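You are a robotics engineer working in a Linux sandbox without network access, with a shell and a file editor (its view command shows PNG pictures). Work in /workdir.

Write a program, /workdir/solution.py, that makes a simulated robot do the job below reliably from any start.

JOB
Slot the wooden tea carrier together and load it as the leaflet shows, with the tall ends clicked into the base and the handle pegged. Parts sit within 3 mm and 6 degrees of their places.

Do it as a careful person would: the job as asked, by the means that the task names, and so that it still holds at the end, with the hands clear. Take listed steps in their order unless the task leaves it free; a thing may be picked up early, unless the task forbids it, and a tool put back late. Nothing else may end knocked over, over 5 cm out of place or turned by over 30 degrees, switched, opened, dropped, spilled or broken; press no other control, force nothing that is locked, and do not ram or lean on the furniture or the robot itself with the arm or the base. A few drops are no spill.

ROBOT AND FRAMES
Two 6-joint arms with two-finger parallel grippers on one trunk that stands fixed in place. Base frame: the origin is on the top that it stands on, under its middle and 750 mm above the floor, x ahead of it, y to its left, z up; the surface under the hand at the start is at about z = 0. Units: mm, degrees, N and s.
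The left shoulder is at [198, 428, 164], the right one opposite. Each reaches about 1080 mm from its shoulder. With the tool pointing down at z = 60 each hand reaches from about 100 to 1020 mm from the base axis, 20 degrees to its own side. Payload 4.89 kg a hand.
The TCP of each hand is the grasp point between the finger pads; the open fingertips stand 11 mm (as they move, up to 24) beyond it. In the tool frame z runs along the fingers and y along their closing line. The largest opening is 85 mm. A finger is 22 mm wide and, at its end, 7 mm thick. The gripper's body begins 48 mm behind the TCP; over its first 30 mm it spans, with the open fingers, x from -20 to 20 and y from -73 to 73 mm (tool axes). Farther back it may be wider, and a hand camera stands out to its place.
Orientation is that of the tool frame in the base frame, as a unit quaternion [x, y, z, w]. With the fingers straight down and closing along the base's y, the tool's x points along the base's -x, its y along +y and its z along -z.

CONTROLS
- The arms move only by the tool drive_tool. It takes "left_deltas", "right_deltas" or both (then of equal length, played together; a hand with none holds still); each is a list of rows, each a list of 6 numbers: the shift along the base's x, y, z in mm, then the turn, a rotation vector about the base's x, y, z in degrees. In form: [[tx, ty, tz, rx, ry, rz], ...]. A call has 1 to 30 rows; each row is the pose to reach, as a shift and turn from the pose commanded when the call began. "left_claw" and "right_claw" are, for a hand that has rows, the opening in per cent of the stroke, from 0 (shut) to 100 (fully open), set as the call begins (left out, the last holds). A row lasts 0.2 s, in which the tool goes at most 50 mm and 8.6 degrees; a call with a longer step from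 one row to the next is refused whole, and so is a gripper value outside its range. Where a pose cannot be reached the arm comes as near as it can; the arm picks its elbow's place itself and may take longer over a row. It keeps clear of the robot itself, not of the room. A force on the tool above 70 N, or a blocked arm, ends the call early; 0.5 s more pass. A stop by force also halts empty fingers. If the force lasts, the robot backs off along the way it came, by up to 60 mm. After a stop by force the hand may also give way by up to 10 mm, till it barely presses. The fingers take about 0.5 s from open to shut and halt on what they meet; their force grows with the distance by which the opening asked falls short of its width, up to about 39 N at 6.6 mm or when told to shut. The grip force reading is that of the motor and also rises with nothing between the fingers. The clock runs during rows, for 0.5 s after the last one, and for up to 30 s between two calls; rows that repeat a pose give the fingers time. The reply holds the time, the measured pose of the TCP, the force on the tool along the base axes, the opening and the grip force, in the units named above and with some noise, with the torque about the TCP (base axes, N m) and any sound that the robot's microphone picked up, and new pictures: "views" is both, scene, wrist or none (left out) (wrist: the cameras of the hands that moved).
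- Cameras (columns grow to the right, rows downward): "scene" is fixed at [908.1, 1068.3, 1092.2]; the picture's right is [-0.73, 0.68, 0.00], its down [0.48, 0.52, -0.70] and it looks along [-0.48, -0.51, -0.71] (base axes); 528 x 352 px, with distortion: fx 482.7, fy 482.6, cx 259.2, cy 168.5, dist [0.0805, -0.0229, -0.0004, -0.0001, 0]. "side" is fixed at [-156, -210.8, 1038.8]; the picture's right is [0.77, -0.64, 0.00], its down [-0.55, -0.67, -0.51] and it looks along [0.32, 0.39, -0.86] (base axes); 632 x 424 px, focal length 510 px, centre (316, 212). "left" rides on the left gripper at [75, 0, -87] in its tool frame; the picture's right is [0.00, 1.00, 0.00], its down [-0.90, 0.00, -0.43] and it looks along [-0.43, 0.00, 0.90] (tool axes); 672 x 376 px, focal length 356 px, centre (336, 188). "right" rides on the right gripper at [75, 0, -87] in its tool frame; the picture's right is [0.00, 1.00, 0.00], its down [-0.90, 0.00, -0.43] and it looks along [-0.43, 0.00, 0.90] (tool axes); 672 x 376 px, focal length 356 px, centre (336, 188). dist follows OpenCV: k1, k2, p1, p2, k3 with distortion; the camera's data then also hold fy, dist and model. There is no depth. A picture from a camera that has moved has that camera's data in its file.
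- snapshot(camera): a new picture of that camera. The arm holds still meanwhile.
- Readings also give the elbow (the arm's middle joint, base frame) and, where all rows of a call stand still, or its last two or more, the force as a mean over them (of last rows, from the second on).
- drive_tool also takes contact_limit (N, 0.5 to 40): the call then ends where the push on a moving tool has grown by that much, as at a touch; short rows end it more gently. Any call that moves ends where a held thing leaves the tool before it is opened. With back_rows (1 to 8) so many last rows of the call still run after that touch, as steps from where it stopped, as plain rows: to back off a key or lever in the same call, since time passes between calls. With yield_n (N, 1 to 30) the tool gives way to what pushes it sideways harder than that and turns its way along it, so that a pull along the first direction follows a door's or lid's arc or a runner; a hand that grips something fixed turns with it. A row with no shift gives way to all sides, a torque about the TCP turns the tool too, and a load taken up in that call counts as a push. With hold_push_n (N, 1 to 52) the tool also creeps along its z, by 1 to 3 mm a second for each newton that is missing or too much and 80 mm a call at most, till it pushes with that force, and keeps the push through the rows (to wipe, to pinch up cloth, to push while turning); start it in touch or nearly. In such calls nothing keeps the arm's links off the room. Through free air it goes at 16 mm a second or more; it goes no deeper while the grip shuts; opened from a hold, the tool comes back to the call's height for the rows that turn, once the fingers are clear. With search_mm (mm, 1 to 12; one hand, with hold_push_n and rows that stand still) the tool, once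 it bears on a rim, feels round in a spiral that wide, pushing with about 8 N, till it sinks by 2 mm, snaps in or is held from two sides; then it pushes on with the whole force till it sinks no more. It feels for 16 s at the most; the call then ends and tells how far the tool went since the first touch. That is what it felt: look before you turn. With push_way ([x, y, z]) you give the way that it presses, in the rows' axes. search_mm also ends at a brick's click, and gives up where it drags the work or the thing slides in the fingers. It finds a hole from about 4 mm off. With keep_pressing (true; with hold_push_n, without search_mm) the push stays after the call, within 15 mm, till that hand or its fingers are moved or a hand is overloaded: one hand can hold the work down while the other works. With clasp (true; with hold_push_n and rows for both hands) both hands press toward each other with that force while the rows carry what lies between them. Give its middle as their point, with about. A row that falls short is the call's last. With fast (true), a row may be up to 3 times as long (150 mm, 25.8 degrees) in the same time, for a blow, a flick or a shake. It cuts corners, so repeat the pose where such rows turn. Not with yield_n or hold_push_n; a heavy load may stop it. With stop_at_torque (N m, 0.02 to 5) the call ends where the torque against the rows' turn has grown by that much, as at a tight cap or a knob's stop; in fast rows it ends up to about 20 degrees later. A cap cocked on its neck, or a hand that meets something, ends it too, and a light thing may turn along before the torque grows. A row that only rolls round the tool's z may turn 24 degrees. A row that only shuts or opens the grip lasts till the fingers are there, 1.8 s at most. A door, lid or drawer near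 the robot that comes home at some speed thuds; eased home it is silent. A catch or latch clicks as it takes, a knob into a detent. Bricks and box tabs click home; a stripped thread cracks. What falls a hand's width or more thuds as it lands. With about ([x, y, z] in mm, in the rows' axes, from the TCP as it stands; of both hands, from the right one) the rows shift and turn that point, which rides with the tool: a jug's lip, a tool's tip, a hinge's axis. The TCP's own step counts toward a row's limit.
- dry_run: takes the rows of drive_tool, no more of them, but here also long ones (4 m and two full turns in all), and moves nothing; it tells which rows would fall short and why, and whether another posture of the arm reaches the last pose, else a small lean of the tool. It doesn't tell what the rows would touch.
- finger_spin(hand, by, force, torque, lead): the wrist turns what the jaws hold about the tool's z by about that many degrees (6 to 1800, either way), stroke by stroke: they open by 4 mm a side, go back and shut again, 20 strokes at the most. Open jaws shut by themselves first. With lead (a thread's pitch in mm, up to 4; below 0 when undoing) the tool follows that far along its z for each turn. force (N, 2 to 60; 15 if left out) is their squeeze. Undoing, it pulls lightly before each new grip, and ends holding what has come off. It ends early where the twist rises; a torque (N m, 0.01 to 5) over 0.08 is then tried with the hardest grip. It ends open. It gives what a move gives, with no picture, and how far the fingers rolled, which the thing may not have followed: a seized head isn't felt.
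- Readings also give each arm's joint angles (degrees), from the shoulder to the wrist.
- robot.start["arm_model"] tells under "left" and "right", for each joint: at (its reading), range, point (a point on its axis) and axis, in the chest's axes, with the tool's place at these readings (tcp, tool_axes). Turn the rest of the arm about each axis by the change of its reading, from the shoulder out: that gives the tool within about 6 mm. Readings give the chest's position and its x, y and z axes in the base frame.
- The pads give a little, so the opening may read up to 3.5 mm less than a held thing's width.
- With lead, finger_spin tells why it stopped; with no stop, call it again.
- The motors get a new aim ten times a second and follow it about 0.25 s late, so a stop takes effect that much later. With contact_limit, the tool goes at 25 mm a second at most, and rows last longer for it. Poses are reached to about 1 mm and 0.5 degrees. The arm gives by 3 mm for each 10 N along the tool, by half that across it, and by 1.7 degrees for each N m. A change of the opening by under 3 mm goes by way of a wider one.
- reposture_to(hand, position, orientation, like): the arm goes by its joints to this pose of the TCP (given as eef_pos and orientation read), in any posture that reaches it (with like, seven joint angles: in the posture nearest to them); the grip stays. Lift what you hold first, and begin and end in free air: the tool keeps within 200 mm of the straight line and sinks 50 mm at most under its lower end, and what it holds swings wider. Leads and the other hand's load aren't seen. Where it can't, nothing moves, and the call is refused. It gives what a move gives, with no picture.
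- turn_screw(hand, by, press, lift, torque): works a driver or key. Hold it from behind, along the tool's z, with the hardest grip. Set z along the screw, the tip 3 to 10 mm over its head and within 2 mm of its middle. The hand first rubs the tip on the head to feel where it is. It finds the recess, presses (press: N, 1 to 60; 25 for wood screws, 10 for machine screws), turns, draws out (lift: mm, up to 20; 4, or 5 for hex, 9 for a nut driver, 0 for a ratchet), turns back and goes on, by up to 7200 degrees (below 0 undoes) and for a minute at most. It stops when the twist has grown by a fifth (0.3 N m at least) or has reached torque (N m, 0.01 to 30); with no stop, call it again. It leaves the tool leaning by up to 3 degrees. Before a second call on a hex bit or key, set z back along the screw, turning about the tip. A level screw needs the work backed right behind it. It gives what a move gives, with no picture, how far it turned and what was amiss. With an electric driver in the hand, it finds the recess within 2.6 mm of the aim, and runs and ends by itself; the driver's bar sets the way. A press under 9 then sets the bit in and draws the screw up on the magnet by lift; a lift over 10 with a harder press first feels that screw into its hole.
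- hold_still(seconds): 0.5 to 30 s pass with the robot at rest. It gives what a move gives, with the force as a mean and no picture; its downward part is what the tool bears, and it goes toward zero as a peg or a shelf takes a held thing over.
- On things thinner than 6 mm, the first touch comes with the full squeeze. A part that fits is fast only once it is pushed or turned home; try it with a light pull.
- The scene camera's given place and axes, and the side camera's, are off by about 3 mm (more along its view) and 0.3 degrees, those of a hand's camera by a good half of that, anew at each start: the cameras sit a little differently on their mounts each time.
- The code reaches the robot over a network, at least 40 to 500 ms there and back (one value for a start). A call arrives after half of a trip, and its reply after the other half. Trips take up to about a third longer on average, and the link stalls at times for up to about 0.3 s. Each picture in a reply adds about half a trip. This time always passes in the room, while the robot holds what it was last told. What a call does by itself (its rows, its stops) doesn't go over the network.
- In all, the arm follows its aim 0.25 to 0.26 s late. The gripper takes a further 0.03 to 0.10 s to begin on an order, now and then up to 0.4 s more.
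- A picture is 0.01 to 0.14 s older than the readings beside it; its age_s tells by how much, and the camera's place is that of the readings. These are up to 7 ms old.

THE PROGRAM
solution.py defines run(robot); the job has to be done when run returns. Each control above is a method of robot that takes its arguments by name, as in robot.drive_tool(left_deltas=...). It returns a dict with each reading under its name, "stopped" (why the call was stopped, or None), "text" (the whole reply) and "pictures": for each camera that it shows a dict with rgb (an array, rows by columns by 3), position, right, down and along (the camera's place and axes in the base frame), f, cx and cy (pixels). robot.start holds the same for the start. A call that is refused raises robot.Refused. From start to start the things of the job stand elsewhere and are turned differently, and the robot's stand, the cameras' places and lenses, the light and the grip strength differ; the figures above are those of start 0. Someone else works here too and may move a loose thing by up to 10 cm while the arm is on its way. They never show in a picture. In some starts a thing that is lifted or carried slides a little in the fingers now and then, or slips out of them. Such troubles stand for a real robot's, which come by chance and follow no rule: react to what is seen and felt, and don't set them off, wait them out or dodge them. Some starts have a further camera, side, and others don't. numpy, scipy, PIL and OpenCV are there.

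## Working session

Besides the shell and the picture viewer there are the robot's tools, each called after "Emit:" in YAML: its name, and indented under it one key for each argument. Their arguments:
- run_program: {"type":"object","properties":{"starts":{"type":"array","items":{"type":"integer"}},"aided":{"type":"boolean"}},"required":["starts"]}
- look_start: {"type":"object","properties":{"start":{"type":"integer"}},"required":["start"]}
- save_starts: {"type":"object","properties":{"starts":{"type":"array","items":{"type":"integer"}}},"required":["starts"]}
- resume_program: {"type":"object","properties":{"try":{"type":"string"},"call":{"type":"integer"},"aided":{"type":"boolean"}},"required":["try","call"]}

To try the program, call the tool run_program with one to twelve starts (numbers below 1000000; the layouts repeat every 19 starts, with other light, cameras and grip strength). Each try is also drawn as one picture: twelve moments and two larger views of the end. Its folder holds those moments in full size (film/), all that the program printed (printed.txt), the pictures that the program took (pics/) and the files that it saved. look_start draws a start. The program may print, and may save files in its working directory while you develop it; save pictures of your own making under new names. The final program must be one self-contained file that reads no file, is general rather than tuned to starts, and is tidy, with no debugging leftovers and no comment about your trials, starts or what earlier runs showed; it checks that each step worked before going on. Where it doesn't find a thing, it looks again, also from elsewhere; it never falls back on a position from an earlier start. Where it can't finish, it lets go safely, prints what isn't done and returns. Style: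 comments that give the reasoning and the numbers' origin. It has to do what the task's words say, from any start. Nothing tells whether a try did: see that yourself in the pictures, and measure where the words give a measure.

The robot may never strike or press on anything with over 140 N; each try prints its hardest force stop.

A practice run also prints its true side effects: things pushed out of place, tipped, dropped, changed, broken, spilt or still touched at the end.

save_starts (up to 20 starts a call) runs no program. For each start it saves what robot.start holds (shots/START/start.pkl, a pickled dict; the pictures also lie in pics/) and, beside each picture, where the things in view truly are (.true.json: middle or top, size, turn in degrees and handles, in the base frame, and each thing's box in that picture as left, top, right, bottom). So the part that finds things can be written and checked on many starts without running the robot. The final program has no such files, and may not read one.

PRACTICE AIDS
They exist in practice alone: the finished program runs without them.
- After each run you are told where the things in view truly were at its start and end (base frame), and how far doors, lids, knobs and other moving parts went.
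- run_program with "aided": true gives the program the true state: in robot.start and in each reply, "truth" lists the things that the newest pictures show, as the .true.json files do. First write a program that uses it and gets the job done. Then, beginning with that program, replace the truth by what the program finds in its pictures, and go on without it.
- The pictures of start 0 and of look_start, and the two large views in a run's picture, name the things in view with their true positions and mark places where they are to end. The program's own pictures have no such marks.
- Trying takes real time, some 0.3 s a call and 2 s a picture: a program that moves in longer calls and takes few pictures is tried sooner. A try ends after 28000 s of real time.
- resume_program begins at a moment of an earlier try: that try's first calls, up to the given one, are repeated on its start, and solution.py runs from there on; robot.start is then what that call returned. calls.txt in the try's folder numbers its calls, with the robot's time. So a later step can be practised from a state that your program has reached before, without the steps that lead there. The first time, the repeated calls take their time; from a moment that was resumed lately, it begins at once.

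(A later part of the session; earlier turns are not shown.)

```bash
cd /workdir && cat src/d_vision.py src/e_find.py
```

```text
# ---------------------------------------------------------------------------------------------
# Seeing: edge models fitted to the hand cameras' pictures
# ---------------------------------------------------------------------------------------------

LINEAR = ((np.arange(256) / 255) ** 2.2).astype(np.float32)  # grey levels as light


def edge_field(rgb):
    """Edge directions as doubled angles, so that an edge's two polarities agree. Contrast is
    relative, for shaded parts to count, and saturates well above the picture's grain."""
    levels = cv2.GaussianBlur(np.log(rgb.astype(np.float32) + 14), (0, 0), 0.8)
    gx, gy = (cv2.Sobel(levels, -1, *order, ksize=3) / 8 for order in ((1, 0), (0, 1)))
    xx, yy, xy = (np.sum(a * b, 2) for a, b in ((gx, gx), (gy, gy), (gx, gy)))
    floor = max(0.06 ** 2, 9 * np.median(xx + yy))
    return np.dstack([xx - yy, 2 * xy]) / (xx + yy + floor)[..., None]


class Sight:
    """What a hand's camera can see from a tool pose, with both arms in its way."""

    def __init__(self, arm, other, tool, q, picture):
        self.arm, self.mount, self.correction = arm, tool @ arm.lens, arm.eye
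        self.f, self.size = picture["f"], np.array(picture["rgb"].shape[1::-1])
        self.centre = np.array([picture["cx"], picture["cy"]]) - 0.5  # as an array index
        self.hands = [Thing(hand_shape(round(arm.gap)), tool),
                      Thing(hand_shape(round(other.gap)), other.tool)]
        self.links = np.concatenate(arm.link_balls(q)[0][:3] + other.link_balls(other.q)[0], 1)[0]

    @property
    def camera(self):
        return self.mount @ self.correction

    def project(self, points):
        """Array indices (column, row) of points; far outside for those behind the camera."""
        local = apply(inv(self.camera), points)
        return self.centre + self.f * local[..., :2] / np.maximum(local[..., 2:], 1e-3)

    def inside(self, pixels, border=2):
        return np.all((pixels > border) & (pixels < self.size - 1 - border), -1)

    def sees(self, points, things, own=None):
        """Which points are in the picture and not behind the robot or one of the things."""
        seen = self.inside(self.project(points), 5)
        seen[seen] = in_sight(self.camera[:3, 3], points[seen], [*self.hands, *things], self.links, own)
        return seen


class View(Sight):
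    """A hand camera's picture."""

    def __init__(self, arm, other, picture):
        super().__init__(arm, other, arm.tool, arm.q, picture)
        self.rgb = np.ascontiguousarray(picture["rgb"])
        self.light = LINEAR[self.rgb]
        self.field = edge_field(self.rgb)

    def edge_peaks(self, pixels, normals, reach):
        """Along each normal, the offsets and strengths of the four clearest colour steps."""
        offsets = np.arange(-reach - 1.5, reach + 1.6, 0.5)
        grid = pixels[:, None] + offsets[:, None] * normals[:, None]
        along = normals[:, None, ::-1] * (1, -1)
        profile = sum(cv2.remap(self.light, (grid + k * along).astype(np.float32), None,
                                cv2.INTER_CUBIC, borderMode=cv2.BORDER_REPLICATE) for k in (-1, 0, 1)) / 3
        profile = np.maximum(profile, 0)
        # A step is placed in linear light, where blur does not shift it, and weighed in grey levels.
        rise = norm(profile[:, 2:] - profile[:, :-2])
        grey = norm(np.sqrt(profile[:, 2:] + 0.002) - np.sqrt(profile[:, :-2] + 0.002))
        before, at, after = rise[:, :-2], rise[:, 1:-1], rise[:, 2:]
        strength = np.where((at >= before) & (at > after), grey[:, 1:-1], 0)
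        where = offsets[2:-2] + 0.25 * (before - after) / np.minimum(before - 2 * at + after, -1e-9)
        best = np.argsort(-strength, 1)[:, :4]
        return np.take_along_axis(where, best, 1), np.take_along_axis(strength, best, 1)


def in_sight(eye, points, things, balls, own=None):
    """Which points the eye sees past the things and the balls. The points lie on `own`."""
    seen = np.ones(len(points), bool)
    rays = points - eye
    lengths = norm(rays)
    rays = rays / lengths[:, None]

    def passing(centres):
        """How near each ray comes to each centre."""
        ahead = (centres - eye) @ rays.T
        nearest = np.clip(ahead, 0, lengths)
        return np.sqrt(np.maximum(norm(centres - eye)[:, None] ** 2 - nearest * (2 * ahead - nearest), 0))

    if len(balls):
        seen &= np.all(passing(balls[:, :3]) > balls[:, 3:], 0)
    for thing in things:
        near = seen & (passing(thing.middle[None])[0] < thing.shape.radius)
        if near.any():
            to_thing = inv(thing.pose)
            local = apply(to_thing, eye), apply(to_thing, points[near])
            grow = 1.5 if thing is not own else -4.0 if thing.shape.round else -1.0
            seen[near] = ~np.any([solid.hides(*local, grow) for solid in thing.shape.solids], 0)
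    return seen


def edges_in(view, members, things):
    """Points and tangents of the members' edges that the view shows apart from each other."""
    found = []
    for number, thing in enumerate(members):
        points, tangents, edge = thing.shape.edges_seen_from(apply(inv(thing.pose), view.camera[:3, 3]))
        points = apply(thing.pose, points)
        seen = view.sees(points, {*things, *members}, thing)
        found.append(np.c_[points, tangents @ thing.pose[:3, :3].T, edge + 1000 * number][seen])
    found = np.vstack(found)
    pixels = view.project(found[:, :3])
    ahead = view.project(found[:, :3] + found[:, 3:6]) - pixels
    scale = view.f / norm(found[:, :3] - view.camera[:3, 3])
    keep = norm(ahead) > 0.25 * scale  # not seen end-on
    return found[keep, :3], found[keep, 3:6], found[keep, 6]


def picture_normals(view, points, tangents):
    pixels = view.project(points)
    return pixels, unit(view.project(points + tangents) - pixels)[..., ::-1] * (1, -1)


class Body:
    """Things that move as one in a fit. `spread` is how far they may be off: shifts and turns
    in the axes of `frame`."""

    def __init__(self, members, spread, frame=None):
        self.members, self.spread = members, np.maximum(spread, 1e-3)
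        # Rebuilt from six numbers, since rounding errors in a rotation would grow from fit to fit.
        self.frame = self.prior = twist(untwist(members[0].pose if frame is None else frame))
        self.offsets = [twist(untwist(inv(self.frame) @ thing.pose)) for thing in members]
        self.share, self.count = 0.0, 0  # of its edge points in sight, those that were found

    def shift(self, step):
        self.place(self.frame @ twist(step))

    def place(self, frame):
        self.frame = frame
        for thing, offset in zip(self.members, self.offsets):
            thing.pose = frame @ offset


def fit(views, bodies, things, loose=None, doubt=(2.0, 1.0, 0.5)):
    """Moves the bodies until their edges lie on those in the views.

    The camera of the arm `loose` may move as well. `doubt` is how many pixels the edges may be
    off, round by round.
    """
    camera_spread = np.array([2, 2, 2, 0.35, 0.35, 0.35])  # what the mounts and readings are off
    spread = np.concatenate([body.spread for body in bodies] + [camera_spread])
    nudge = np.zeros(6)
    for blur in doubt:
        sightings = []
        for index, body in enumerate(bodies):
            for view in views:
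                points, tangents, edges = edges_in(view, body.members, things)
                if len(points):
                    pixels, normals = picture_normals(view, points, tangents)
                    offsets, strengths = view.edge_peaks(pixels, normals, np.ceil(2.5 * blur + 0.5))
                    sightings.append((index, view, apply(inv(body.frame), points), normals,
                                      np.sum(pixels * normals, 1)[:, None] + offsets,
                                      strengths ** 2 / (strengths ** 2 + 0.04 ** 2) * (strengths + 0.1),
                                      crowded(pixels, normals, edges)))
        for _ in range(6):
            off = np.concatenate([untwist(inv(b.prior) @ b.frame) for b in bodies] + [nudge])
            normal, right = np.diag(spread ** -2.0), -off / spread ** 2
            hits = np.zeros((len(bodies), 2))
            for index, view, local, normals, peaks, strengths, crowd in sightings:
                to_camera = inv(view.camera) @ bodies[index].frame
                seen = apply(to_camera, local)
                misses = peaks - np.sum((view.centre + view.f * seen[:, :2] / seen[:, 2:]) * normals, 1)[:, None]
                likely = strengths * np.exp(-0.5 * (misses / blur) ** 2)
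                miss = np.take_along_axis(misses, likely.argmax(1)[:, None], 1)[:, 0]
                weight = likely.max(1) / (likely.max(1) + 0.05) * np.where(crowd, 0.15, 1) / (0.3 + blur) ** 2
                slope = view.f / seen[:, 2:] * np.c_[normals, -np.sum(normals * seen[:, :2], 1) / seen[:, 2]]
                rows = np.zeros((len(miss), len(spread)))
                in_body = slope @ to_camera[:3, :3]
                rows[:, 6 * index:6 * index + 6] = np.c_[in_body, np.radians(np.cross(local, in_body))]
                if view.arm is loose:
                    rows[:, -6:] = -np.c_[slope, np.radians(np.cross(seen, slope))]
                normal += rows.T * weight @ rows
                right += rows.T @ (weight * miss)
                hits[index] += np.sum((np.abs(miss) < 1) & (likely.max(1) > 0.01)), len(miss)
            step = np.linalg.solve(normal, right)
            for index, body in enumerate(bodies):
                body.shift(step[6 * index:6 * index + 6])
            nudge += step[-6:]
            for view in views:
                if view.arm is loose:
                    view.correction = view.correction @ twist(step[-6:])
    errors = np.sqrt(np.diag(np.linalg.inv(normal)))
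    for index, body in enumerate(bodies):
        body.share, body.count = hits[index, 0] / max(hits[index, 1], 1), hits[index, 0]
        body.error = errors[6 * index:6 * index + 6]


def crowded(pixels, normals, edges):
    """Which edge points have another edge running beside them, too near to tell the two apart."""
    first, second = cKDTree(pixels).query_pairs(7, output_type="ndarray").T
    beside = ((edges[first] != edges[second]) & (np.abs(np.sum(normals[first] * normals[second], 1)) > 0.95)
              & (np.abs(np.sum((pixels[first] - pixels[second]) * normals[first], 1)) < 2.2)
              & (np.abs(np.sum((pixels[first] - pixels[second]) * normals[first], 1)) > 0.5))
    return np.isin(np.arange(len(pixels)), np.r_[first[beside], second[beside]])


def agreement(view, points, tangents, changes, blur=0.0):
    """How well the picture's edges run along the given ones after each of the pose changes:
    the sum over the points, from -1 to 1 each, and the number of points in the picture."""
    field = cv2.GaussianBlur(view.field, (0, 0), blur) if blur else view.field
    sums, counts = np.zeros((2, len(changes)))
    to_camera = (inv(view.camera) @ changes).astype(np.float32)
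    points, tangents = np.c_[points, np.ones(len(points))].T.astype(np.float32), tangents.T.astype(np.float32)
    for start in range(0, len(changes), 2000):
        part = np.s_[start:start + 2000]
        p, t = to_camera[part, :3] @ points, to_camera[part, :3, :3] @ tangents
        depth = np.maximum(p[:, 2], 1e-3)
        u, v = p[:, 0] / depth, p[:, 1] / depth
        du, dv = t[:, 0] - u * t[:, 2], t[:, 1] - v * t[:, 2]
        u, v = (np.float32(c) + np.float32(view.f) * w for c, w in zip(view.centre, (u, v)))
        found = cv2.remap(field, u, v, cv2.INTER_LINEAR)
        sums[part] = np.sum((found[..., 0] * (dv * dv - du * du) - found[..., 1] * 2 * du * dv)
                            / (du * du + dv * dv + 1e-6), 1)
        counts[part] = np.sum((u > 0) & (u < view.size[0] - 1) & (v > 0) & (v < view.size[1] - 1), 1)
    return sums, counts


def grid_of(ranges, steps):
    """Pose changes on a grid: six half-ranges and steps, for shifts and turns."""
    axes = [np.arange(-(r // s), r // s + 0.5) * s if r else [0.0] for r, s in zip(ranges, steps)]
    grid = np.stack(np.meshgrid(*axes, indexing="ij"), -1).reshape(-1, 6)
    changes = np.tile(np.eye(4), (len(grid), 1, 1))
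    changes[:, :3, :3] = Rotation.from_rotvec(grid[:, 3:], degrees=True).as_matrix()
    changes[:, :3, 3] = grid[:, :3]
    return changes


def scan(views, body, things, ranges, pixels=1.5):
    """Puts the body at the pose on a grid where its edges agree best, so that a fit does not
    settle on a neighbouring edge. Returns the mean agreement there."""
    middle = body.members[0].middle
    step = pixels * min(norm(view.camera[:3, 3] - middle) / view.f for view in views)
    lever = max(norm(t.middle - body.frame[:3, 3]) + 0.7 * t.shape.radius for t in body.members)
    frames = body.frame @ grid_of(ranges, [step] * 3 + [np.degrees(step / lever)] * 3)
    total = np.zeros((2, len(frames)))
    for view in views:
        points, tangents, _ = edges_in(view, body.members, things)
        if len(points):
            few = np.s_[::1 + len(points) // 160]
            total += agreement(view, points[few], tangents[few], frames @ inv(body.frame), pixels / 2)
    scores = total[0] / (total[1] + 10)
    body.place(frames[scores.argmax()])
    body.prior = body.frame
    return scores.max()


def support(views, members, things):
    """The mean agreement of the members' edges with the views where they now stand; it tends
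    to 0 where few of them are in sight."""
    total = np.zeros(2)
    for view in views:
        points, tangents, _ = edges_in(view, members, things)
        if len(points):
            total += np.ravel(agreement(view, points, tangents, np.eye(4)[None]))
    return total[0] / (total[1] + 8)


# ---------------------------------------------------------------------------------------------
# Finding things anywhere on the table
# ---------------------------------------------------------------------------------------------

TABLE = (-100.0, 740.0), (-640.0, 920.0)  # x and y of the part that is searched
# Edges agree by 0.5 to 0.9 where a thing is, by 0.3 if it is far and dim, and by 0.45 at the
# most where another thing mimics it from afar.
DOUBTFUL, PRESENT, SURE = 0.25, 0.38, 0.55

# Colours as ranges of log(red / blue) and log(red / green), wide enough for the cameras' casts.
TINTS = {CUP: ((-0.2, 0.6), (-0.2, 0.2)), CREAMER: ((-0.25, 0.9), (-0.2, 0.4)),
         POT: ((-2, -0.15), (-1, 0)), LID: ((-2, -0.3), (-1, -0.1)),
         PEG: ((0.3, 1.6), (0.1, 0.7)), RAIL: ((0.3, 2), (0.42, 2))}


def ring_points(radius, z):
    return [(radius * np.cos(a), radius * np.sin(a), z) for a in np.arange(12) * np.pi / 6]


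SKINS = {CUP: ring_points(26, 68), CREAMER: ring_points(21, 74), POT: ring_points(25, 58),
         LID: ring_points(18, 8), PEG: ring_points(2, 40), RAIL: beads((-100, 0, 41), (100, 0, 41), 20)}


def right_colour(views, thing, things):
    """Whether a thing has its colour in most of the views that show it."""
    if thing.shape not in TINTS:
        return True
    points, tints = apply(thing.pose, SKINS[thing.shape]), []
    for view in views:
        seen = view.sees(points, [other for other in things if other is not thing])
        columns, rows = np.round(view.project(points[seen])).astype(int).T
        levels = np.log(view.rgb[rows, columns] + 14.0)
        tints += list(levels[:, :1] - levels[:, [2, 1]])
    low, high = np.transpose(TINTS[thing.shape])
    return len(tints) > 0 and np.mean(np.all((tints > low) & (tints < high), 1)) > 0.4


class Chart:
    """The views redrawn on the table's grid as if all in them lay at one height. What truly
    lies at that height falls on the same cells in all of them."""

    def __init__(self, views, things, height, region, cell=2.0):
        self.cell = cell
        self.xs, self.ys = (np.arange(low, high, cell) for low, high in region)
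        points = np.stack(np.meshgrid(self.xs, self.ys, [height]), -1)[:, :, 0]
        self.edges = np.zeros(points.shape[:2], np.complex64)
        self.count = np.zeros(points.shape[:2], np.float32)
        self.warmth = np.zeros(points.shape[:2], np.float32)  # red above blue, as of bare wood
        for view in views:
            coarse = points[2::5, 2::5]
            seen = view.sees(coarse.reshape(-1, 3), things).reshape(coarse.shape[:2])
            seen = cv2.resize(seen.astype(np.float32), points.shape[1::-1]) > 0.7
            if seen.any():
                box = ndimage.find_objects(seen.astype(int))[0]
                rgb = cv2.remap(view.rgb, view.project(points[box]).astype(np.float32), None,
                                cv2.INTER_LINEAR, borderMode=cv2.BORDER_REPLICATE)
                self.edges[box] += seen[box] * (edge_field(rgb) @ (1, 1j))
                self.warmth[box] += seen[box] * (rgb[..., 0].astype(float) - rgb[..., 2])
                self.count[box] += seen[box]

    def agreement(self, points, tangents):
        """For a pattern of edges put down at each cell: the summed agreement, and the count."""
        cells = np.round(points[:, :2] / self.cell).astype(int)
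        reach = np.abs(cells).max()
        kernel = np.zeros((2 * reach + 1, 2 * reach + 1), np.complex64)
        kernel[cells[:, 1] + reach, cells[:, 0] + reach] = -(tangents[:, :2] @ (1, 1j)) ** 2

        def spread(values, weights):
            return cv2.filter2D(np.ascontiguousarray(values), -1, np.ascontiguousarray(weights),
                                borderType=cv2.BORDER_CONSTANT)

        return np.array([spread(self.edges.real, kernel.real) + spread(self.edges.imag, kernel.imag),
                         spread(self.count, np.abs(kernel))])

    def peaks(self, scores, least, yaws=0):
        """Poses on the table where the scores are highest for 12 mm around, the best first."""
        tops = (scores == ndimage.maximum_filter(scores, int(24 / self.cell))) & (scores > least)
        rows, columns = np.argwhere(tops)[np.argsort(-scores[tops])[:80]].T
        yaws = np.broadcast_to(yaws, scores.shape)[rows, columns]
        return [pose(x, y, 0, yaw) for x, y, yaw in zip(self.xs[columns], self.ys[rows], yaws)]


class Kit:
    """Things that stand together, as (shape, pose in the first one's frame); the heights of
    their clearest edges, and the turn after which they look the same."""

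    def __init__(self, members, heights, period=0, number=1):
        self.members, self.heights, self.period, self.number = members, heights, period, number
        self.shape = members[0][0]

    def at(self, frame):
        group = [Thing(shape, frame @ offset) for shape, offset in self.members]
        for thing in group:
            thing.group = group
        return group

    def pattern(self, height):
        """Points and tangents of the level top edges at one height."""
        rows = [np.c_[apply(offset, shape.samples[:, :3]), shape.samples[:, 3:6] @ offset[:3, :3].T]
                [np.maximum(shape.samples[:, 8], shape.samples[:, 11]) > 0.9] for shape, offset in self.members]
        rows = np.vstack(rows)
        rows = rows[np.abs(rows[:, 2] - height) < 1.5]
        return rows[:, :3], rows[:, 3:]


HERE = np.eye(4)
KITS = [Kit([(BASE, HERE)], [18], 180),
        Kit([(END_RACK, HERE)] + [(TALL_END if abs(y) > 20 else CROSS, pose(0, y, RACK_FLOOR))
                                  for y in (-60, -20, 20, 60)], [18, 57], 180),
        Kit([(RAIL_RACK, HERE)] + [(CENTRE if y < 0 else RAIL, pose(0, y, RACK_FLOOR))
                                   for y in (-40, 0, 40)], [18, 47], 360),
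        Kit([(BAR, pose(z=BAR_REST))], [38], 180), Kit([(BAR_RACK, HERE)], [24], 180),
        Kit([(CUP, HERE)], [68], number=4), Kit([(POT, HERE)], [58]), Kit([(LID, HERE)], [6.5, 26]),
        Kit([(CREAMER, HERE)], [74]), Kit([(PEG, HERE)], [], number=2)]
LYING = pose(z=7, pitch=90) @ pose(z=-36)  # a peg on its side, about the middle of its head


def edge_guesses(views, things, kit, region):
    """A list, in a list, of the poses at which a kit's top edges agree best with the charts."""
    layers = [(Chart(views, things, height, region, 3.5 if kit.period else 2.0), *kit.pattern(height))
              for height in kit.heights]
    chart = layers[0][0]
    best, best_yaw = np.full(chart.count.shape, -1.0), np.zeros(chart.count.shape)
    for yaw in np.arange(0, min(kit.period, 180) or 1, 3.0):
        turn = pose(yaw=yaw)
        total, count = sum(layer.agreement(apply(turn, points), apply(turn, tangents))
                           for layer, points, tangents in layers)
        scores = total / (count + 0.5 * sum(len(points) for _, points, _ in layers))
        best_yaw[scores > best] = yaw
        best = np.maximum(best, scores)
    return [chart.peaks(best, 0.1, best_yaw)]


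def peg_guesses(views, things, region):
    """Lists of poses of a standing and of a lying peg, where a spot of its head's size is warmer
    than its surroundings. It is too small to be told by its edges alone."""
    guesses = []
    for height, posture in ((40, HERE), (7, LYING)):
        chart = Chart(views, things, height, region)
        spot, around = (cv2.GaussianBlur(chart.warmth, (0, 0), width / chart.cell)
                        / (cv2.GaussianBlur(chart.count, (0, 0), width / chart.cell) + 0.2) for width in (4, 14))
        guesses.append([at @ posture for at in chart.peaks((spot - around) * (chart.count > 0), 6)])
    return guesses


def around(thing, reach):
    """The region of the table within reach of a thing."""
    return tuple((middle - reach, middle + reach) for middle in thing.middle[:2])


def overlaps(thing, others):
    """Whether a thing would stand inside one of the others."""
    low, high = thing.shape.low, thing.shape.high
    core = [(low + high) / 2 + (high - low) * np.array(share) for share in itertools.product(
        (-0.3, 0, 0.3), (-0.3, 0, 0.3), (-0.4, 0, 0.3))]
    return gaps_to(others, np.c_[apply(thing.pose, core), np.ones(len(core))][None])[0] < 0


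def fit_on_table(views, group, things, reach, swing):
    """Fits things that stand or lie on the table as one, within `reach` mm and `swing` degrees
    of their poses, and returns how well their edges then agree."""
    first = group[0]
    frame = pose(*apply(first.pose, (0, 0, 36 if first.shape is PEG else 0))[:2])
    body = Body(group, [4, 4, 0, 0, 0, swing and 10], frame)
    scan(views, body, things, [reach, reach, 0, 0, 0, swing])
    fit(views, [body], things)
    return support(views, group, things)


def sightings(views, things, kit, region=TABLE):
    """(agreement, things) for the places among the known things where a kit seems to stand,
    the likeliest first."""
    found = []
    for guesses in edge_guesses(views, things, kit, region) if kit.heights else peg_guesses(views, things, region):
        free = (guess for guess in guesses if not overlaps(kit.at(guess)[0], things))
        for guess in itertools.islice(free, kit.number + (1 if kit.period else 3)):
            swing = 180 if kit.shape is CREAMER or tilt_of(guess) > 45 else 3 if kit.period else 0
            for turn in (0, 180) if kit.period == 360 else (0,):
                group = kit.at(guess @ pose(yaw=turn))
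                score = fit_on_table(views, group, things, 5, swing)
                if all(right_colour(views, thing, things + group) for thing in group):
                    found.append((score, group))
    return sorted(found, key=lambda sighting: -sighting[0])


def find_leaflet(views):
    """The leaflet, as the place of a white border with something darker outside; or None."""
    def border(inset):
        up = np.array([0.5, 0, 0.866])
        corners = [up * v + Y * u for u, v in ((inset - 210, 300), (inset - 210, inset),
                                               (210 - inset, inset), (210 - inset, 300))]
        return np.vstack([np.linspace(start, end, 11) for start, end in zip(corners, corners[1:])])

    frames = pose(520, 140) @ grid_of([140, 600, 0, 0, 0, 12], [8, 12, 1, 1, 1, 3])
    total = np.zeros((2, len(frames)))
    for view in views:
        white = view.rgb.min(2) / np.float32(255)
        for part in np.array_split(np.arange(len(frames)), 8):
            inner, outer = (view.project(border(inset) @ frames[part, :3, :3].transpose(0, 2, 1)
                                         + frames[part, None, :3, 3]).astype(np.float32) for inset in (10, -10))
            seen = view.inside(inner) & view.inside(outer)
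            step = cv2.remap(white, inner, None, cv2.INTER_LINEAR) - cv2.remap(white, outer, None, cv2.INTER_LINEAR)
            total[:, part] += np.sum(step * seen, 1), np.sum(seen, 1)
    leaflet = Thing(LEAFLET, frames[np.argmax(total[0] / (total[1] + 20))])
    return leaflet if fit_on_table(views, [leaflet], [], 14, 3) > PRESENT else None


def find_in_hand(views, body, things):
    """Puts a held thing, whose body has the tool's frame, where it shows best. Between the pads
    it can only slide and turn in their plane; a small slide is likelier than a large one."""
    start, tried = body.frame, []
    for ranges, pixels in (([4, 0, 4, 0, 3, 0], 1.5), ([24, 0, 18, 0, 36, 0], 3.5)):
        body.place(start)
        scan(views, body, things, ranges, pixels)
        scan(views, body, things, [3, 0, 3, 0, 2, 0], 1.0)
        tried.append((support(views, body.members, things) - 0.05 * len(tried), body.frame))
    body.place(max(tried, key=lambda option: option[0])[1])
    body.prior = body.frame
```

```bash
cd /workdir && cat src/f_eyes.py src/g_plan.py
```

```text
# ---------------------------------------------------------------------------------------------
# Looking about
# ---------------------------------------------------------------------------------------------

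CAMERA_TILT = 25.5  # of a hand camera's view against the fingers
SURVEY_HEIGHT = 520.0  # 1.5 mm a pixel, so that a peg's head is 10 pixels wide


class Eyes:
    """Takes the cameras where they can see, and keeps the things' poses up to date."""

    def __init__(self, rig):
        self.rig, self.robot = rig, rig.robot
        self.spots = np.array([(x, y, 30.0) for x in range(-90, 671, 40) for y in range(-590, 811, 40)])

    def look(self, arm):
        picture = self.robot.snapshot(camera=arm.name)["pictures"][arm.name]
        arm.tool = moved(camera_pose(picture) @ inv(arm.lens), arm.level * Z)  # the newest reading
        if arm.held:
            arm.held.pose = arm.tool @ arm.grip
        return View(arm, self.rig.other(arm), picture)

    def vantages(self, arm, points, distances, downs, heading=None, subject=(), runs=()):
        """(cost, tool pose) from which the arm's camera sees the points, the best first.

        The camera stands at one of the distances, looks down at one of the angles, and as nearly
        along `heading` as it can. `runs` are what the other arm has to do meanwhile.
        """
        rig, other, middle = self.rig, self.rig.other(arm), points.mean(0)
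        tools, costs = [], []
        for yaw, (i, down), (j, distance) in itertools.product(
                range(0, 360, 15), enumerate(downs), enumerate(distances)):
            # The fingers hang into the picture, so the subject goes 8 degrees below its middle.
            tool = tool_at(0, 0, 0, yaw, 98 - down - CAMERA_TILT)
            eye = middle - distance * pose(yaw=yaw, pitch=down)[:3, 0]
            tools.append(moved(tool, eye - (tool @ arm.lens)[:3, 3]))
            askew = 0 if heading is None else min(abs(wrap(yaw - h)) for h in np.atleast_1d(heading))
            costs.append(6 * i + 4 * j + (askew / 12) ** 2)
        angles = arm.solve(tools)
        costs = np.array(costs) + 0.04 * norm(angles - arm.q)
        picture = self.robot.start["pictures"][arm.name]
        things = [thing for thing in rig.things if thing not in subject]
        partner = None if runs else rig.post(other)
        found = []
        for k in np.argsort(costs)[:np.isfinite(costs).sum()]:
            if found and costs[k] > min(cost for cost, _ in found):
                break
            if rig.slack(arm, angles[k], partner=partner)[0] < 3:
                continue
            sight = Sight(arm, other, tools[k], angles[k], picture)
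            if not runs:  # the other arm can be sent out of the way
                sight.hands.pop()
            hidden = 1 - sight.sees(points, things).mean()
            if hidden < 0.7 and (not runs or rig.room_for(other, runs, arm.all_balls(angles[k])) >= 0):
                found.append((costs[k] + 100 * hidden, tools[k]))
        return sorted(found, key=lambda option: option[0])

    def view_of(self, arms, points, distances, downs, heading=None, subject=(), runs=()):
        """A picture of the points by whichever of the arms sees them best; None if none can."""
        options = [(cost, arm, tool) for arm in arms
                   for cost, tool in self.vantages(arm, points, distances, downs, heading, subject, runs)]
        for _, arm, tool in sorted(options, key=lambda option: option[0])[:3]:
            try:
                self.rig.travel(arm, tool, alone=bool(runs))
            except NoWay:
                continue
            return self.look(arm)
        return None

    def next_survey_view(self, earlier, region=TABLE):
        """Takes the picture that adds the most to the earlier ones of a region of the table."""
        rig, options = self.rig, []
        low, high = np.transpose(region)
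        spots = self.spots[np.all((self.spots[:, :2] > low) & (self.spots[:, :2] < high), 1)]
        wanted = np.ones(len(spots))
        for view in earlier:
            near = np.minimum(600 / norm(spots - view.camera[:3, 3]), 1) ** 4
            wanted *= 1 - 0.7 * near * view.sees(spots, KEEP_OUT)
        # A shoulder that turns outward sweeps low over the table, where the tall ends may stand.
        wary = not any(thing.shape is TALL_END for thing in rig.things)
        for arm in rig.arms:
            tools = []
            for x, y, yaw, down in itertools.product(range(50, 501, 150), range(-550, 751, 130),
                                                     range(0, 360, 30), (90, 70)):
                tool = tool_at(0, 0, 0, yaw, 98 - down - CAMERA_TILT)
                tools.append(moved(tool, (x, y, SURVEY_HEIGHT) - (tool @ arm.lens)[:3, 3]))
            angles = arm.solve(tools)
            picture = self.robot.start["pictures"][arm.name]
            sight = Sight(arm, rig.other(arm), arm.tool, arm.q, picture)
            for tool, q in zip(tools, angles):
                if q[0] > (-45 if wary else -120):
                    sight.mount = tool @ arm.lens
                    worth = wanted * np.minimum(600 / norm(spots - sight.mount[:3, 3]), 1) ** 4
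                    worth *= sight.inside(sight.project(spots), 15) / (1 + norm(q - arm.q) / 1000)
                    worth *= min([1] + [0.2 + norm(view.mount[:3, 3] - sight.mount[:3, 3]) / 300
                                        for view in earlier])
                    options.append((worth.sum(), worth, arm, tool, q))
        options.sort(key=lambda option: -option[0])
        tried = []
        for most, worth, arm, tool, q in options[:400]:
            if tried and 0.8 * most < max(option[0] for option in tried):
                break
            if rig.slack(arm, q)[0] > 0:
                sight = Sight(arm, rig.other(arm), tool, q, self.robot.start["pictures"][arm.name])
                tried.append((worth[sight.sees(spots, KEEP_OUT)].sum(), arm, tool))
        for _, arm, tool in sorted(tried, key=lambda option: -option[0])[:8]:
            try:
                rig.travel(arm, tool, alone=True)
            except NoWay:
                continue
            return self.look(arm)
        raise Trouble("no hand can get a further view of the table")

    def calibrate(self, base):
        """Measures how each camera sits on its mount, and each arm's height error.

        The base is the gauge: it must come out the same from above and from two sides, and flat
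        on the table.
        """
        rig = self.rig
        corners = apply(base.pose, [(x, y, BASE_TOP) for x in (-134, 0, 134) for y in (-98, 0, 98)])
        for arm in rig.arms:
            toward = np.degrees(np.arctan2(*(base.middle - arm.hub)[1::-1]))
            views = [self.view_of([arm], corners, (320, 370, 430), downs, toward + turn, [base])
                     for downs, turn in (((85, 75), 0), ((52, 62, 72), -65), ((52, 62, 72), 65))]
            views = [view for view in views if view]
            body = Body([base], [5, 5, 3, 0.3, 0.3, 2])
            scan(views[:1], body, rig.things, [9, 9, 0, 0, 0, 3])
            fit(views, [body], rig.things, arm, (4, 2, 1, 0.5, 0.5))
            if support(views, [base], rig.things) < PRESENT:
                raise Trouble("the base is not where it was seen")
            arm.eye, arm.level = views[0].correction, -base.pose[2, 3]
            arm.tool, arm.aim = moved(arm.tool, arm.level * Z), moved(arm.aim, arm.level * Z)
            base.pose = pose(*base.pose[:2, 3], 0, yaw_of(base.pose))

    def survey(self):
        """Finds all that is on the table, large things first so that they mask the small."""
        rig = self.rig
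        for arm in rig.arms:
            rig.line(arm, moved(arm.tool, (420 - arm.tool[2, 3]) * Z))
        rig.things = [Thing(Shape("unseen", [block(400, 800, -700, 900, 0, 280)]), HERE)]
        views, leaflet = [], None
        while len(views) < 7 or leaflet is None:
            if len(views) == 14:
                raise Trouble("the leaflet is nowhere to be seen")
            views.append(self.next_survey_view(views))
            leaflet = find_leaflet(views) if len(views) >= 7 else None
        rig.things = [leaflet]
        for kit in KITS[:2]:
            self.find(kit, views)
        self.calibrate(rig.things[1])
        for view in views:
            view.mount, view.correction = moved(view.mount, view.arm.level * Z), view.arm.eye
        for kit in KITS[2:]:
            bar = [thing for thing in rig.things if thing.shape is BAR]
            self.find(kit, views, around(bar[0], 150) if kit.shape is BAR_RACK else TABLE)

    def find(self, kit, views, region=TABLE, tries=8):
        """Adds the things of a kit that are not yet known. Doubtful ones get a closer look, and
        while one is missing the region is viewed from further places."""
        rig, doubted = self.rig, []
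        for _ in range(tries):
            for score, group in sightings(views, KEEP_OUT + rig.things, kit, region):
                if score < DOUBTFUL or overlaps(group[0], rig.things + doubted):
                    continue
                if score > SURE or self.closer_look(group):
                    rig.things += group
                    for board in (thing for thing in group if thing.shape is CENTRE):
                        scan(views, Body([board], [1] * 6), rig.things, [20, 0, 0, 0, 0, 0], 0.7)  # its slot is long
                    if sum(thing.shape is kit.shape for thing in rig.things) >= kit.number:
                        return group
                else:
                    doubted.append(group[0])
            views.append(self.next_survey_view(views, region))
        raise Trouble(f"a {kit.shape.name} is nowhere to be seen")

    def closer_look(self, group):
        things = self.rig.things
        self.rig.things = things + group
        points = np.vstack([apply(thing.pose, thing.shape.samples[::5, :3]) for thing in group])
        distances = (300, 350, 420) if group[0].shape.round else (400, 460)
        view = self.view_of(self.rig.arms, points, distances, (70, 85, 55), subject=group)
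        self.rig.things = things
        return view is not None and self.confirm(group, [view])

    def confirm(self, group, views, reach=9.0):
        """Fits things that stand on the table as one, near where they are believed to be.
        Returns whether they are there; if not, the belief stays."""
        things, before = self.rig.things, [thing.pose for thing in group]
        first = group[0]
        swing = 180 if first.shape is CREAMER else 12 if tilt_of(first.pose) > 45 else 0 if first.shape.round else 3
        if (fit_on_table(views, group, things, reach, swing) > PRESENT
                and right_colour(views, first, things)):
            return True
        for thing, old in zip(group, before):
            thing.pose = old
        return False


# ---------------------------------------------------------------------------------------------
# Choosing a hand and a grip for a move from the table to a place
# ---------------------------------------------------------------------------------------------

class Grip:
    """The tool's pose in a thing's frame, the width between the pads there, and the openings
    to come and to go with. The cheaper grips are preferred."""

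    def __init__(self, cost, tool, width, come, go):
        self.cost, self.tool, self.width, self.come, self.go = cost, tool, width, come, go


def grips_for(shape):
    """The grips on a thing that stands as it is delivered. Shut pads reach from 14 mm behind
    the TCP to 24 beyond it."""
    leans = [(0, 0), (6, 15), (6, -15), (14, 30), (14, -30)]

    def along_board(height, places):
        return [Grip(cost + abs(x) / 4, tool_at(x, 0, height + abs(lean) / 10, yaw, lean), 8, 24, 16)
                for x in places for yaw in (0, 180) for cost, lean in leans]

    def on_wall(radius, height, width):
        return [Grip(cost, tool_at(0, radius, height + 6, yaw, lean), width, 20, 11)
                for yaw in (0, 180) for cost, lean in leans]

    if shape is TALL_END:  # the pads bear above and below the window
        return along_board(118, [0])
    if shape is CROSS:     # the tips stay 7 mm above the rack
        return along_board(44, [0, -37, 37])
    if shape in (CENTRE, RAIL):
        return along_board(42, [0, -12, 12] if shape is CENTRE else [0, -12, 12, -76, 76])
    if shape is BAR:       # by the 31 mm that stay outside the tall end
        return [Grip(cost, tool_at(-137 - abs(lean) / 6, 0, 22, yaw, lean * (1 if yaw == 0 else -1)), 18, 34, 28)
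                for yaw in (0, 180) for cost, lean in ((0, 0), (6, 15), (14, 30))]
    if shape is PEG:       # off the pads' middle, which else would rub on the tall end
        return [Grip(cost, tool_at(x, 0, 54, 0, lean), 15, 36, 24) for x in (-3, 3) for cost, lean in leans]
    if shape is CUP:       # fingers round a cup would meet the tall end or the bar
        return on_wall(25.8, 68, 3.4)
    if shape is POT:
        return on_wall(25.2, 58, 3.5)
    if shape is CREAMER:   # round the rim, beside the spout
        return [Grip(cost + abs(turn) / 3, tool_at(0, 0, 76, yaw + turn, lean), 43, 62, 52)
                for yaw in (0, 180) for turn in (0, -25, 25) for cost, lean in leans]
    return [Grip(cost, tool_at(0, 0, 37 + abs(lean) / 10, 0, lean), 15, 36, 24) for cost, lean in leans]


def same_looking(shape):
    """The turns after which a thing is as it was."""
    if shape is CREAMER:
        return [np.eye(4)]
    return [pose(yaw=yaw) for yaw in range(0, 360, 15 if shape.round else 180)]


class Place:
    """Where a part belongs on its host, and the shifts from there, in the host's axes, of the
    points that it passes on its way in."""

    def __init__(self, shape, host, at, way=()):
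        self.shape, self.host, self.at, self.way = shape, host, at, way

    def poses(self, turn):
        """The part's poses from the start of its way to its place."""
        return [self.host.pose @ moved(self.at, shift) @ turn for shift in (*self.way, np.zeros(3))]


def lifted(tool, gap, load=None):
    """The tool pose straight above from which hand and load pass over everything."""
    points = apply(tool, hand_balls(round(gap))[:, :3])
    if load:
        points = np.vstack([points, apply(tool @ load[1], load[0].balls[:, :3])])
    return moved(tool, max(OVER_ALL + 5 - points[:, 2].min(), 5) * Z)


class Plan:
    """Who takes a thing how, and to which place. The turns are from same_looking."""

    def __init__(self, arm, thing, grip, place=None, turn_in=None, turn_out=None):
        self.arm, self.thing, self.grip, self.place = arm, thing, grip, place
        self.turn_in, self.turn_out = turn_in, turn_out

    @property
    def goal(self):
        return self.place.poses(self.turn_out)[-1]

    def taking(self, things):
        """The runs down to the thing and up with it."""
        thing, grip = self.thing, self.grip
        tool, load = thing.pose @ self.turn_in @ grip.tool, (thing.shape, inv(grip.tool))
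        rack = [thing] + [other for other in things if other.shape in (END_RACK, RAIL_RACK, BAR_RACK)
                          and norm(other.middle - thing.middle) < 100 and not thing.shape.round]
        return [Run([lifted(tool, grip.come), tool], grip.come, gripped=[thing], margin=3),
                Run([tool, lifted(tool, grip.width, load)], grip.width, load, [thing], rack, margin=1)]

    def putting(self, hold=None):
        """The runs into the place and away from it; `hold` is the thing in the tool frame."""
        hold = inv(self.grip.tool) if hold is None else hold
        tools = [T @ inv(hold) for T in self.place.poses(self.turn_out)]
        load, carrier = (self.thing.shape, hold), self.place.host.group
        return [Run([lifted(tools[0], self.grip.width, load), *tools], self.grip.width, load,
                    [self.thing], carrier, margin=1.5),
                Run([tools[-1], lifted(tools[-1], self.grip.go)], self.grip.go, gripped=[self.thing],
                    margin=1.5)]


def tightness(rig, arm, runs, bound):
    """A cost for runs, which grows where room is short or the other arm has to make way;
    inf where they are not free or would cost more than `bound`."""
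    other = rig.other(arm)
    slack = rig.room_for(arm, runs, rig.post(other))
    cost = 2.5 * max(8 - slack, 0)
    if slack < 0 or cost >= bound or rig.rest_for(arm, runs) is None:
        return np.inf
    return cost


def cheapest(rig, arm, options, bound):
    """(cost, choice) of the best of (choice, runs); short joint moves are preferred."""
    angles = arm.solve([runs[0].poses[-1] for _, runs in options])
    costs = 0.02 * norm(angles - arm.q) + 0.03 * np.maximum(np.abs(angles[:, 5]) - 120, 0)
    best = np.inf, None
    for k in np.argsort(costs)[:np.isfinite(costs).sum()]:
        if costs[k] >= min(bound, best[0]) - 1:
            break
        cost = costs[k] + tightness(rig, arm, options[k][1], min(bound, best[0]) - costs[k])
        if cost < best[0]:
            best = cost, options[k][0]
    return best


def choose(rig, things, places, grips=None, shunned=()):
    """The cheapest plan that takes one of the things to one of the places, or None."""
    shape = things[0].shape
    turns = same_looking(shape)
    least, best = np.inf, None
    for grip in sorted(grips or grips_for(shape), key=lambda grip: grip.cost):
        for arm in rig.arms:
            if grip.cost >= least:
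                return best
            outs = [Plan(arm, things[0], grip, place, None, turn) for place in places for turn in turns]
            cost_out, out = cheapest(rig, arm, [(p, p.putting()) for p in outs], least - grip.cost)
            if out is None:
                continue
            plans = [Plan(arm, thing, grip, out.place, turn, out.turn_out) for thing in things for turn in turns]
            options = [(p, p.taking(rig.things)) for p in plans]
            options = [(p, runs) for p, runs in options if not any(
                arm is who and norm(delta(tool, runs[0].poses[-1])) < 20 for who, tool in shunned)]
            if not options:
                continue
            cost_in, plan = cheapest(rig, arm, options, least - grip.cost - cost_out)
            if plan and grip.cost + cost_out + cost_in < least:
                least, best = grip.cost + cost_out + cost_in, plan
                best.cost = least
    return best
```

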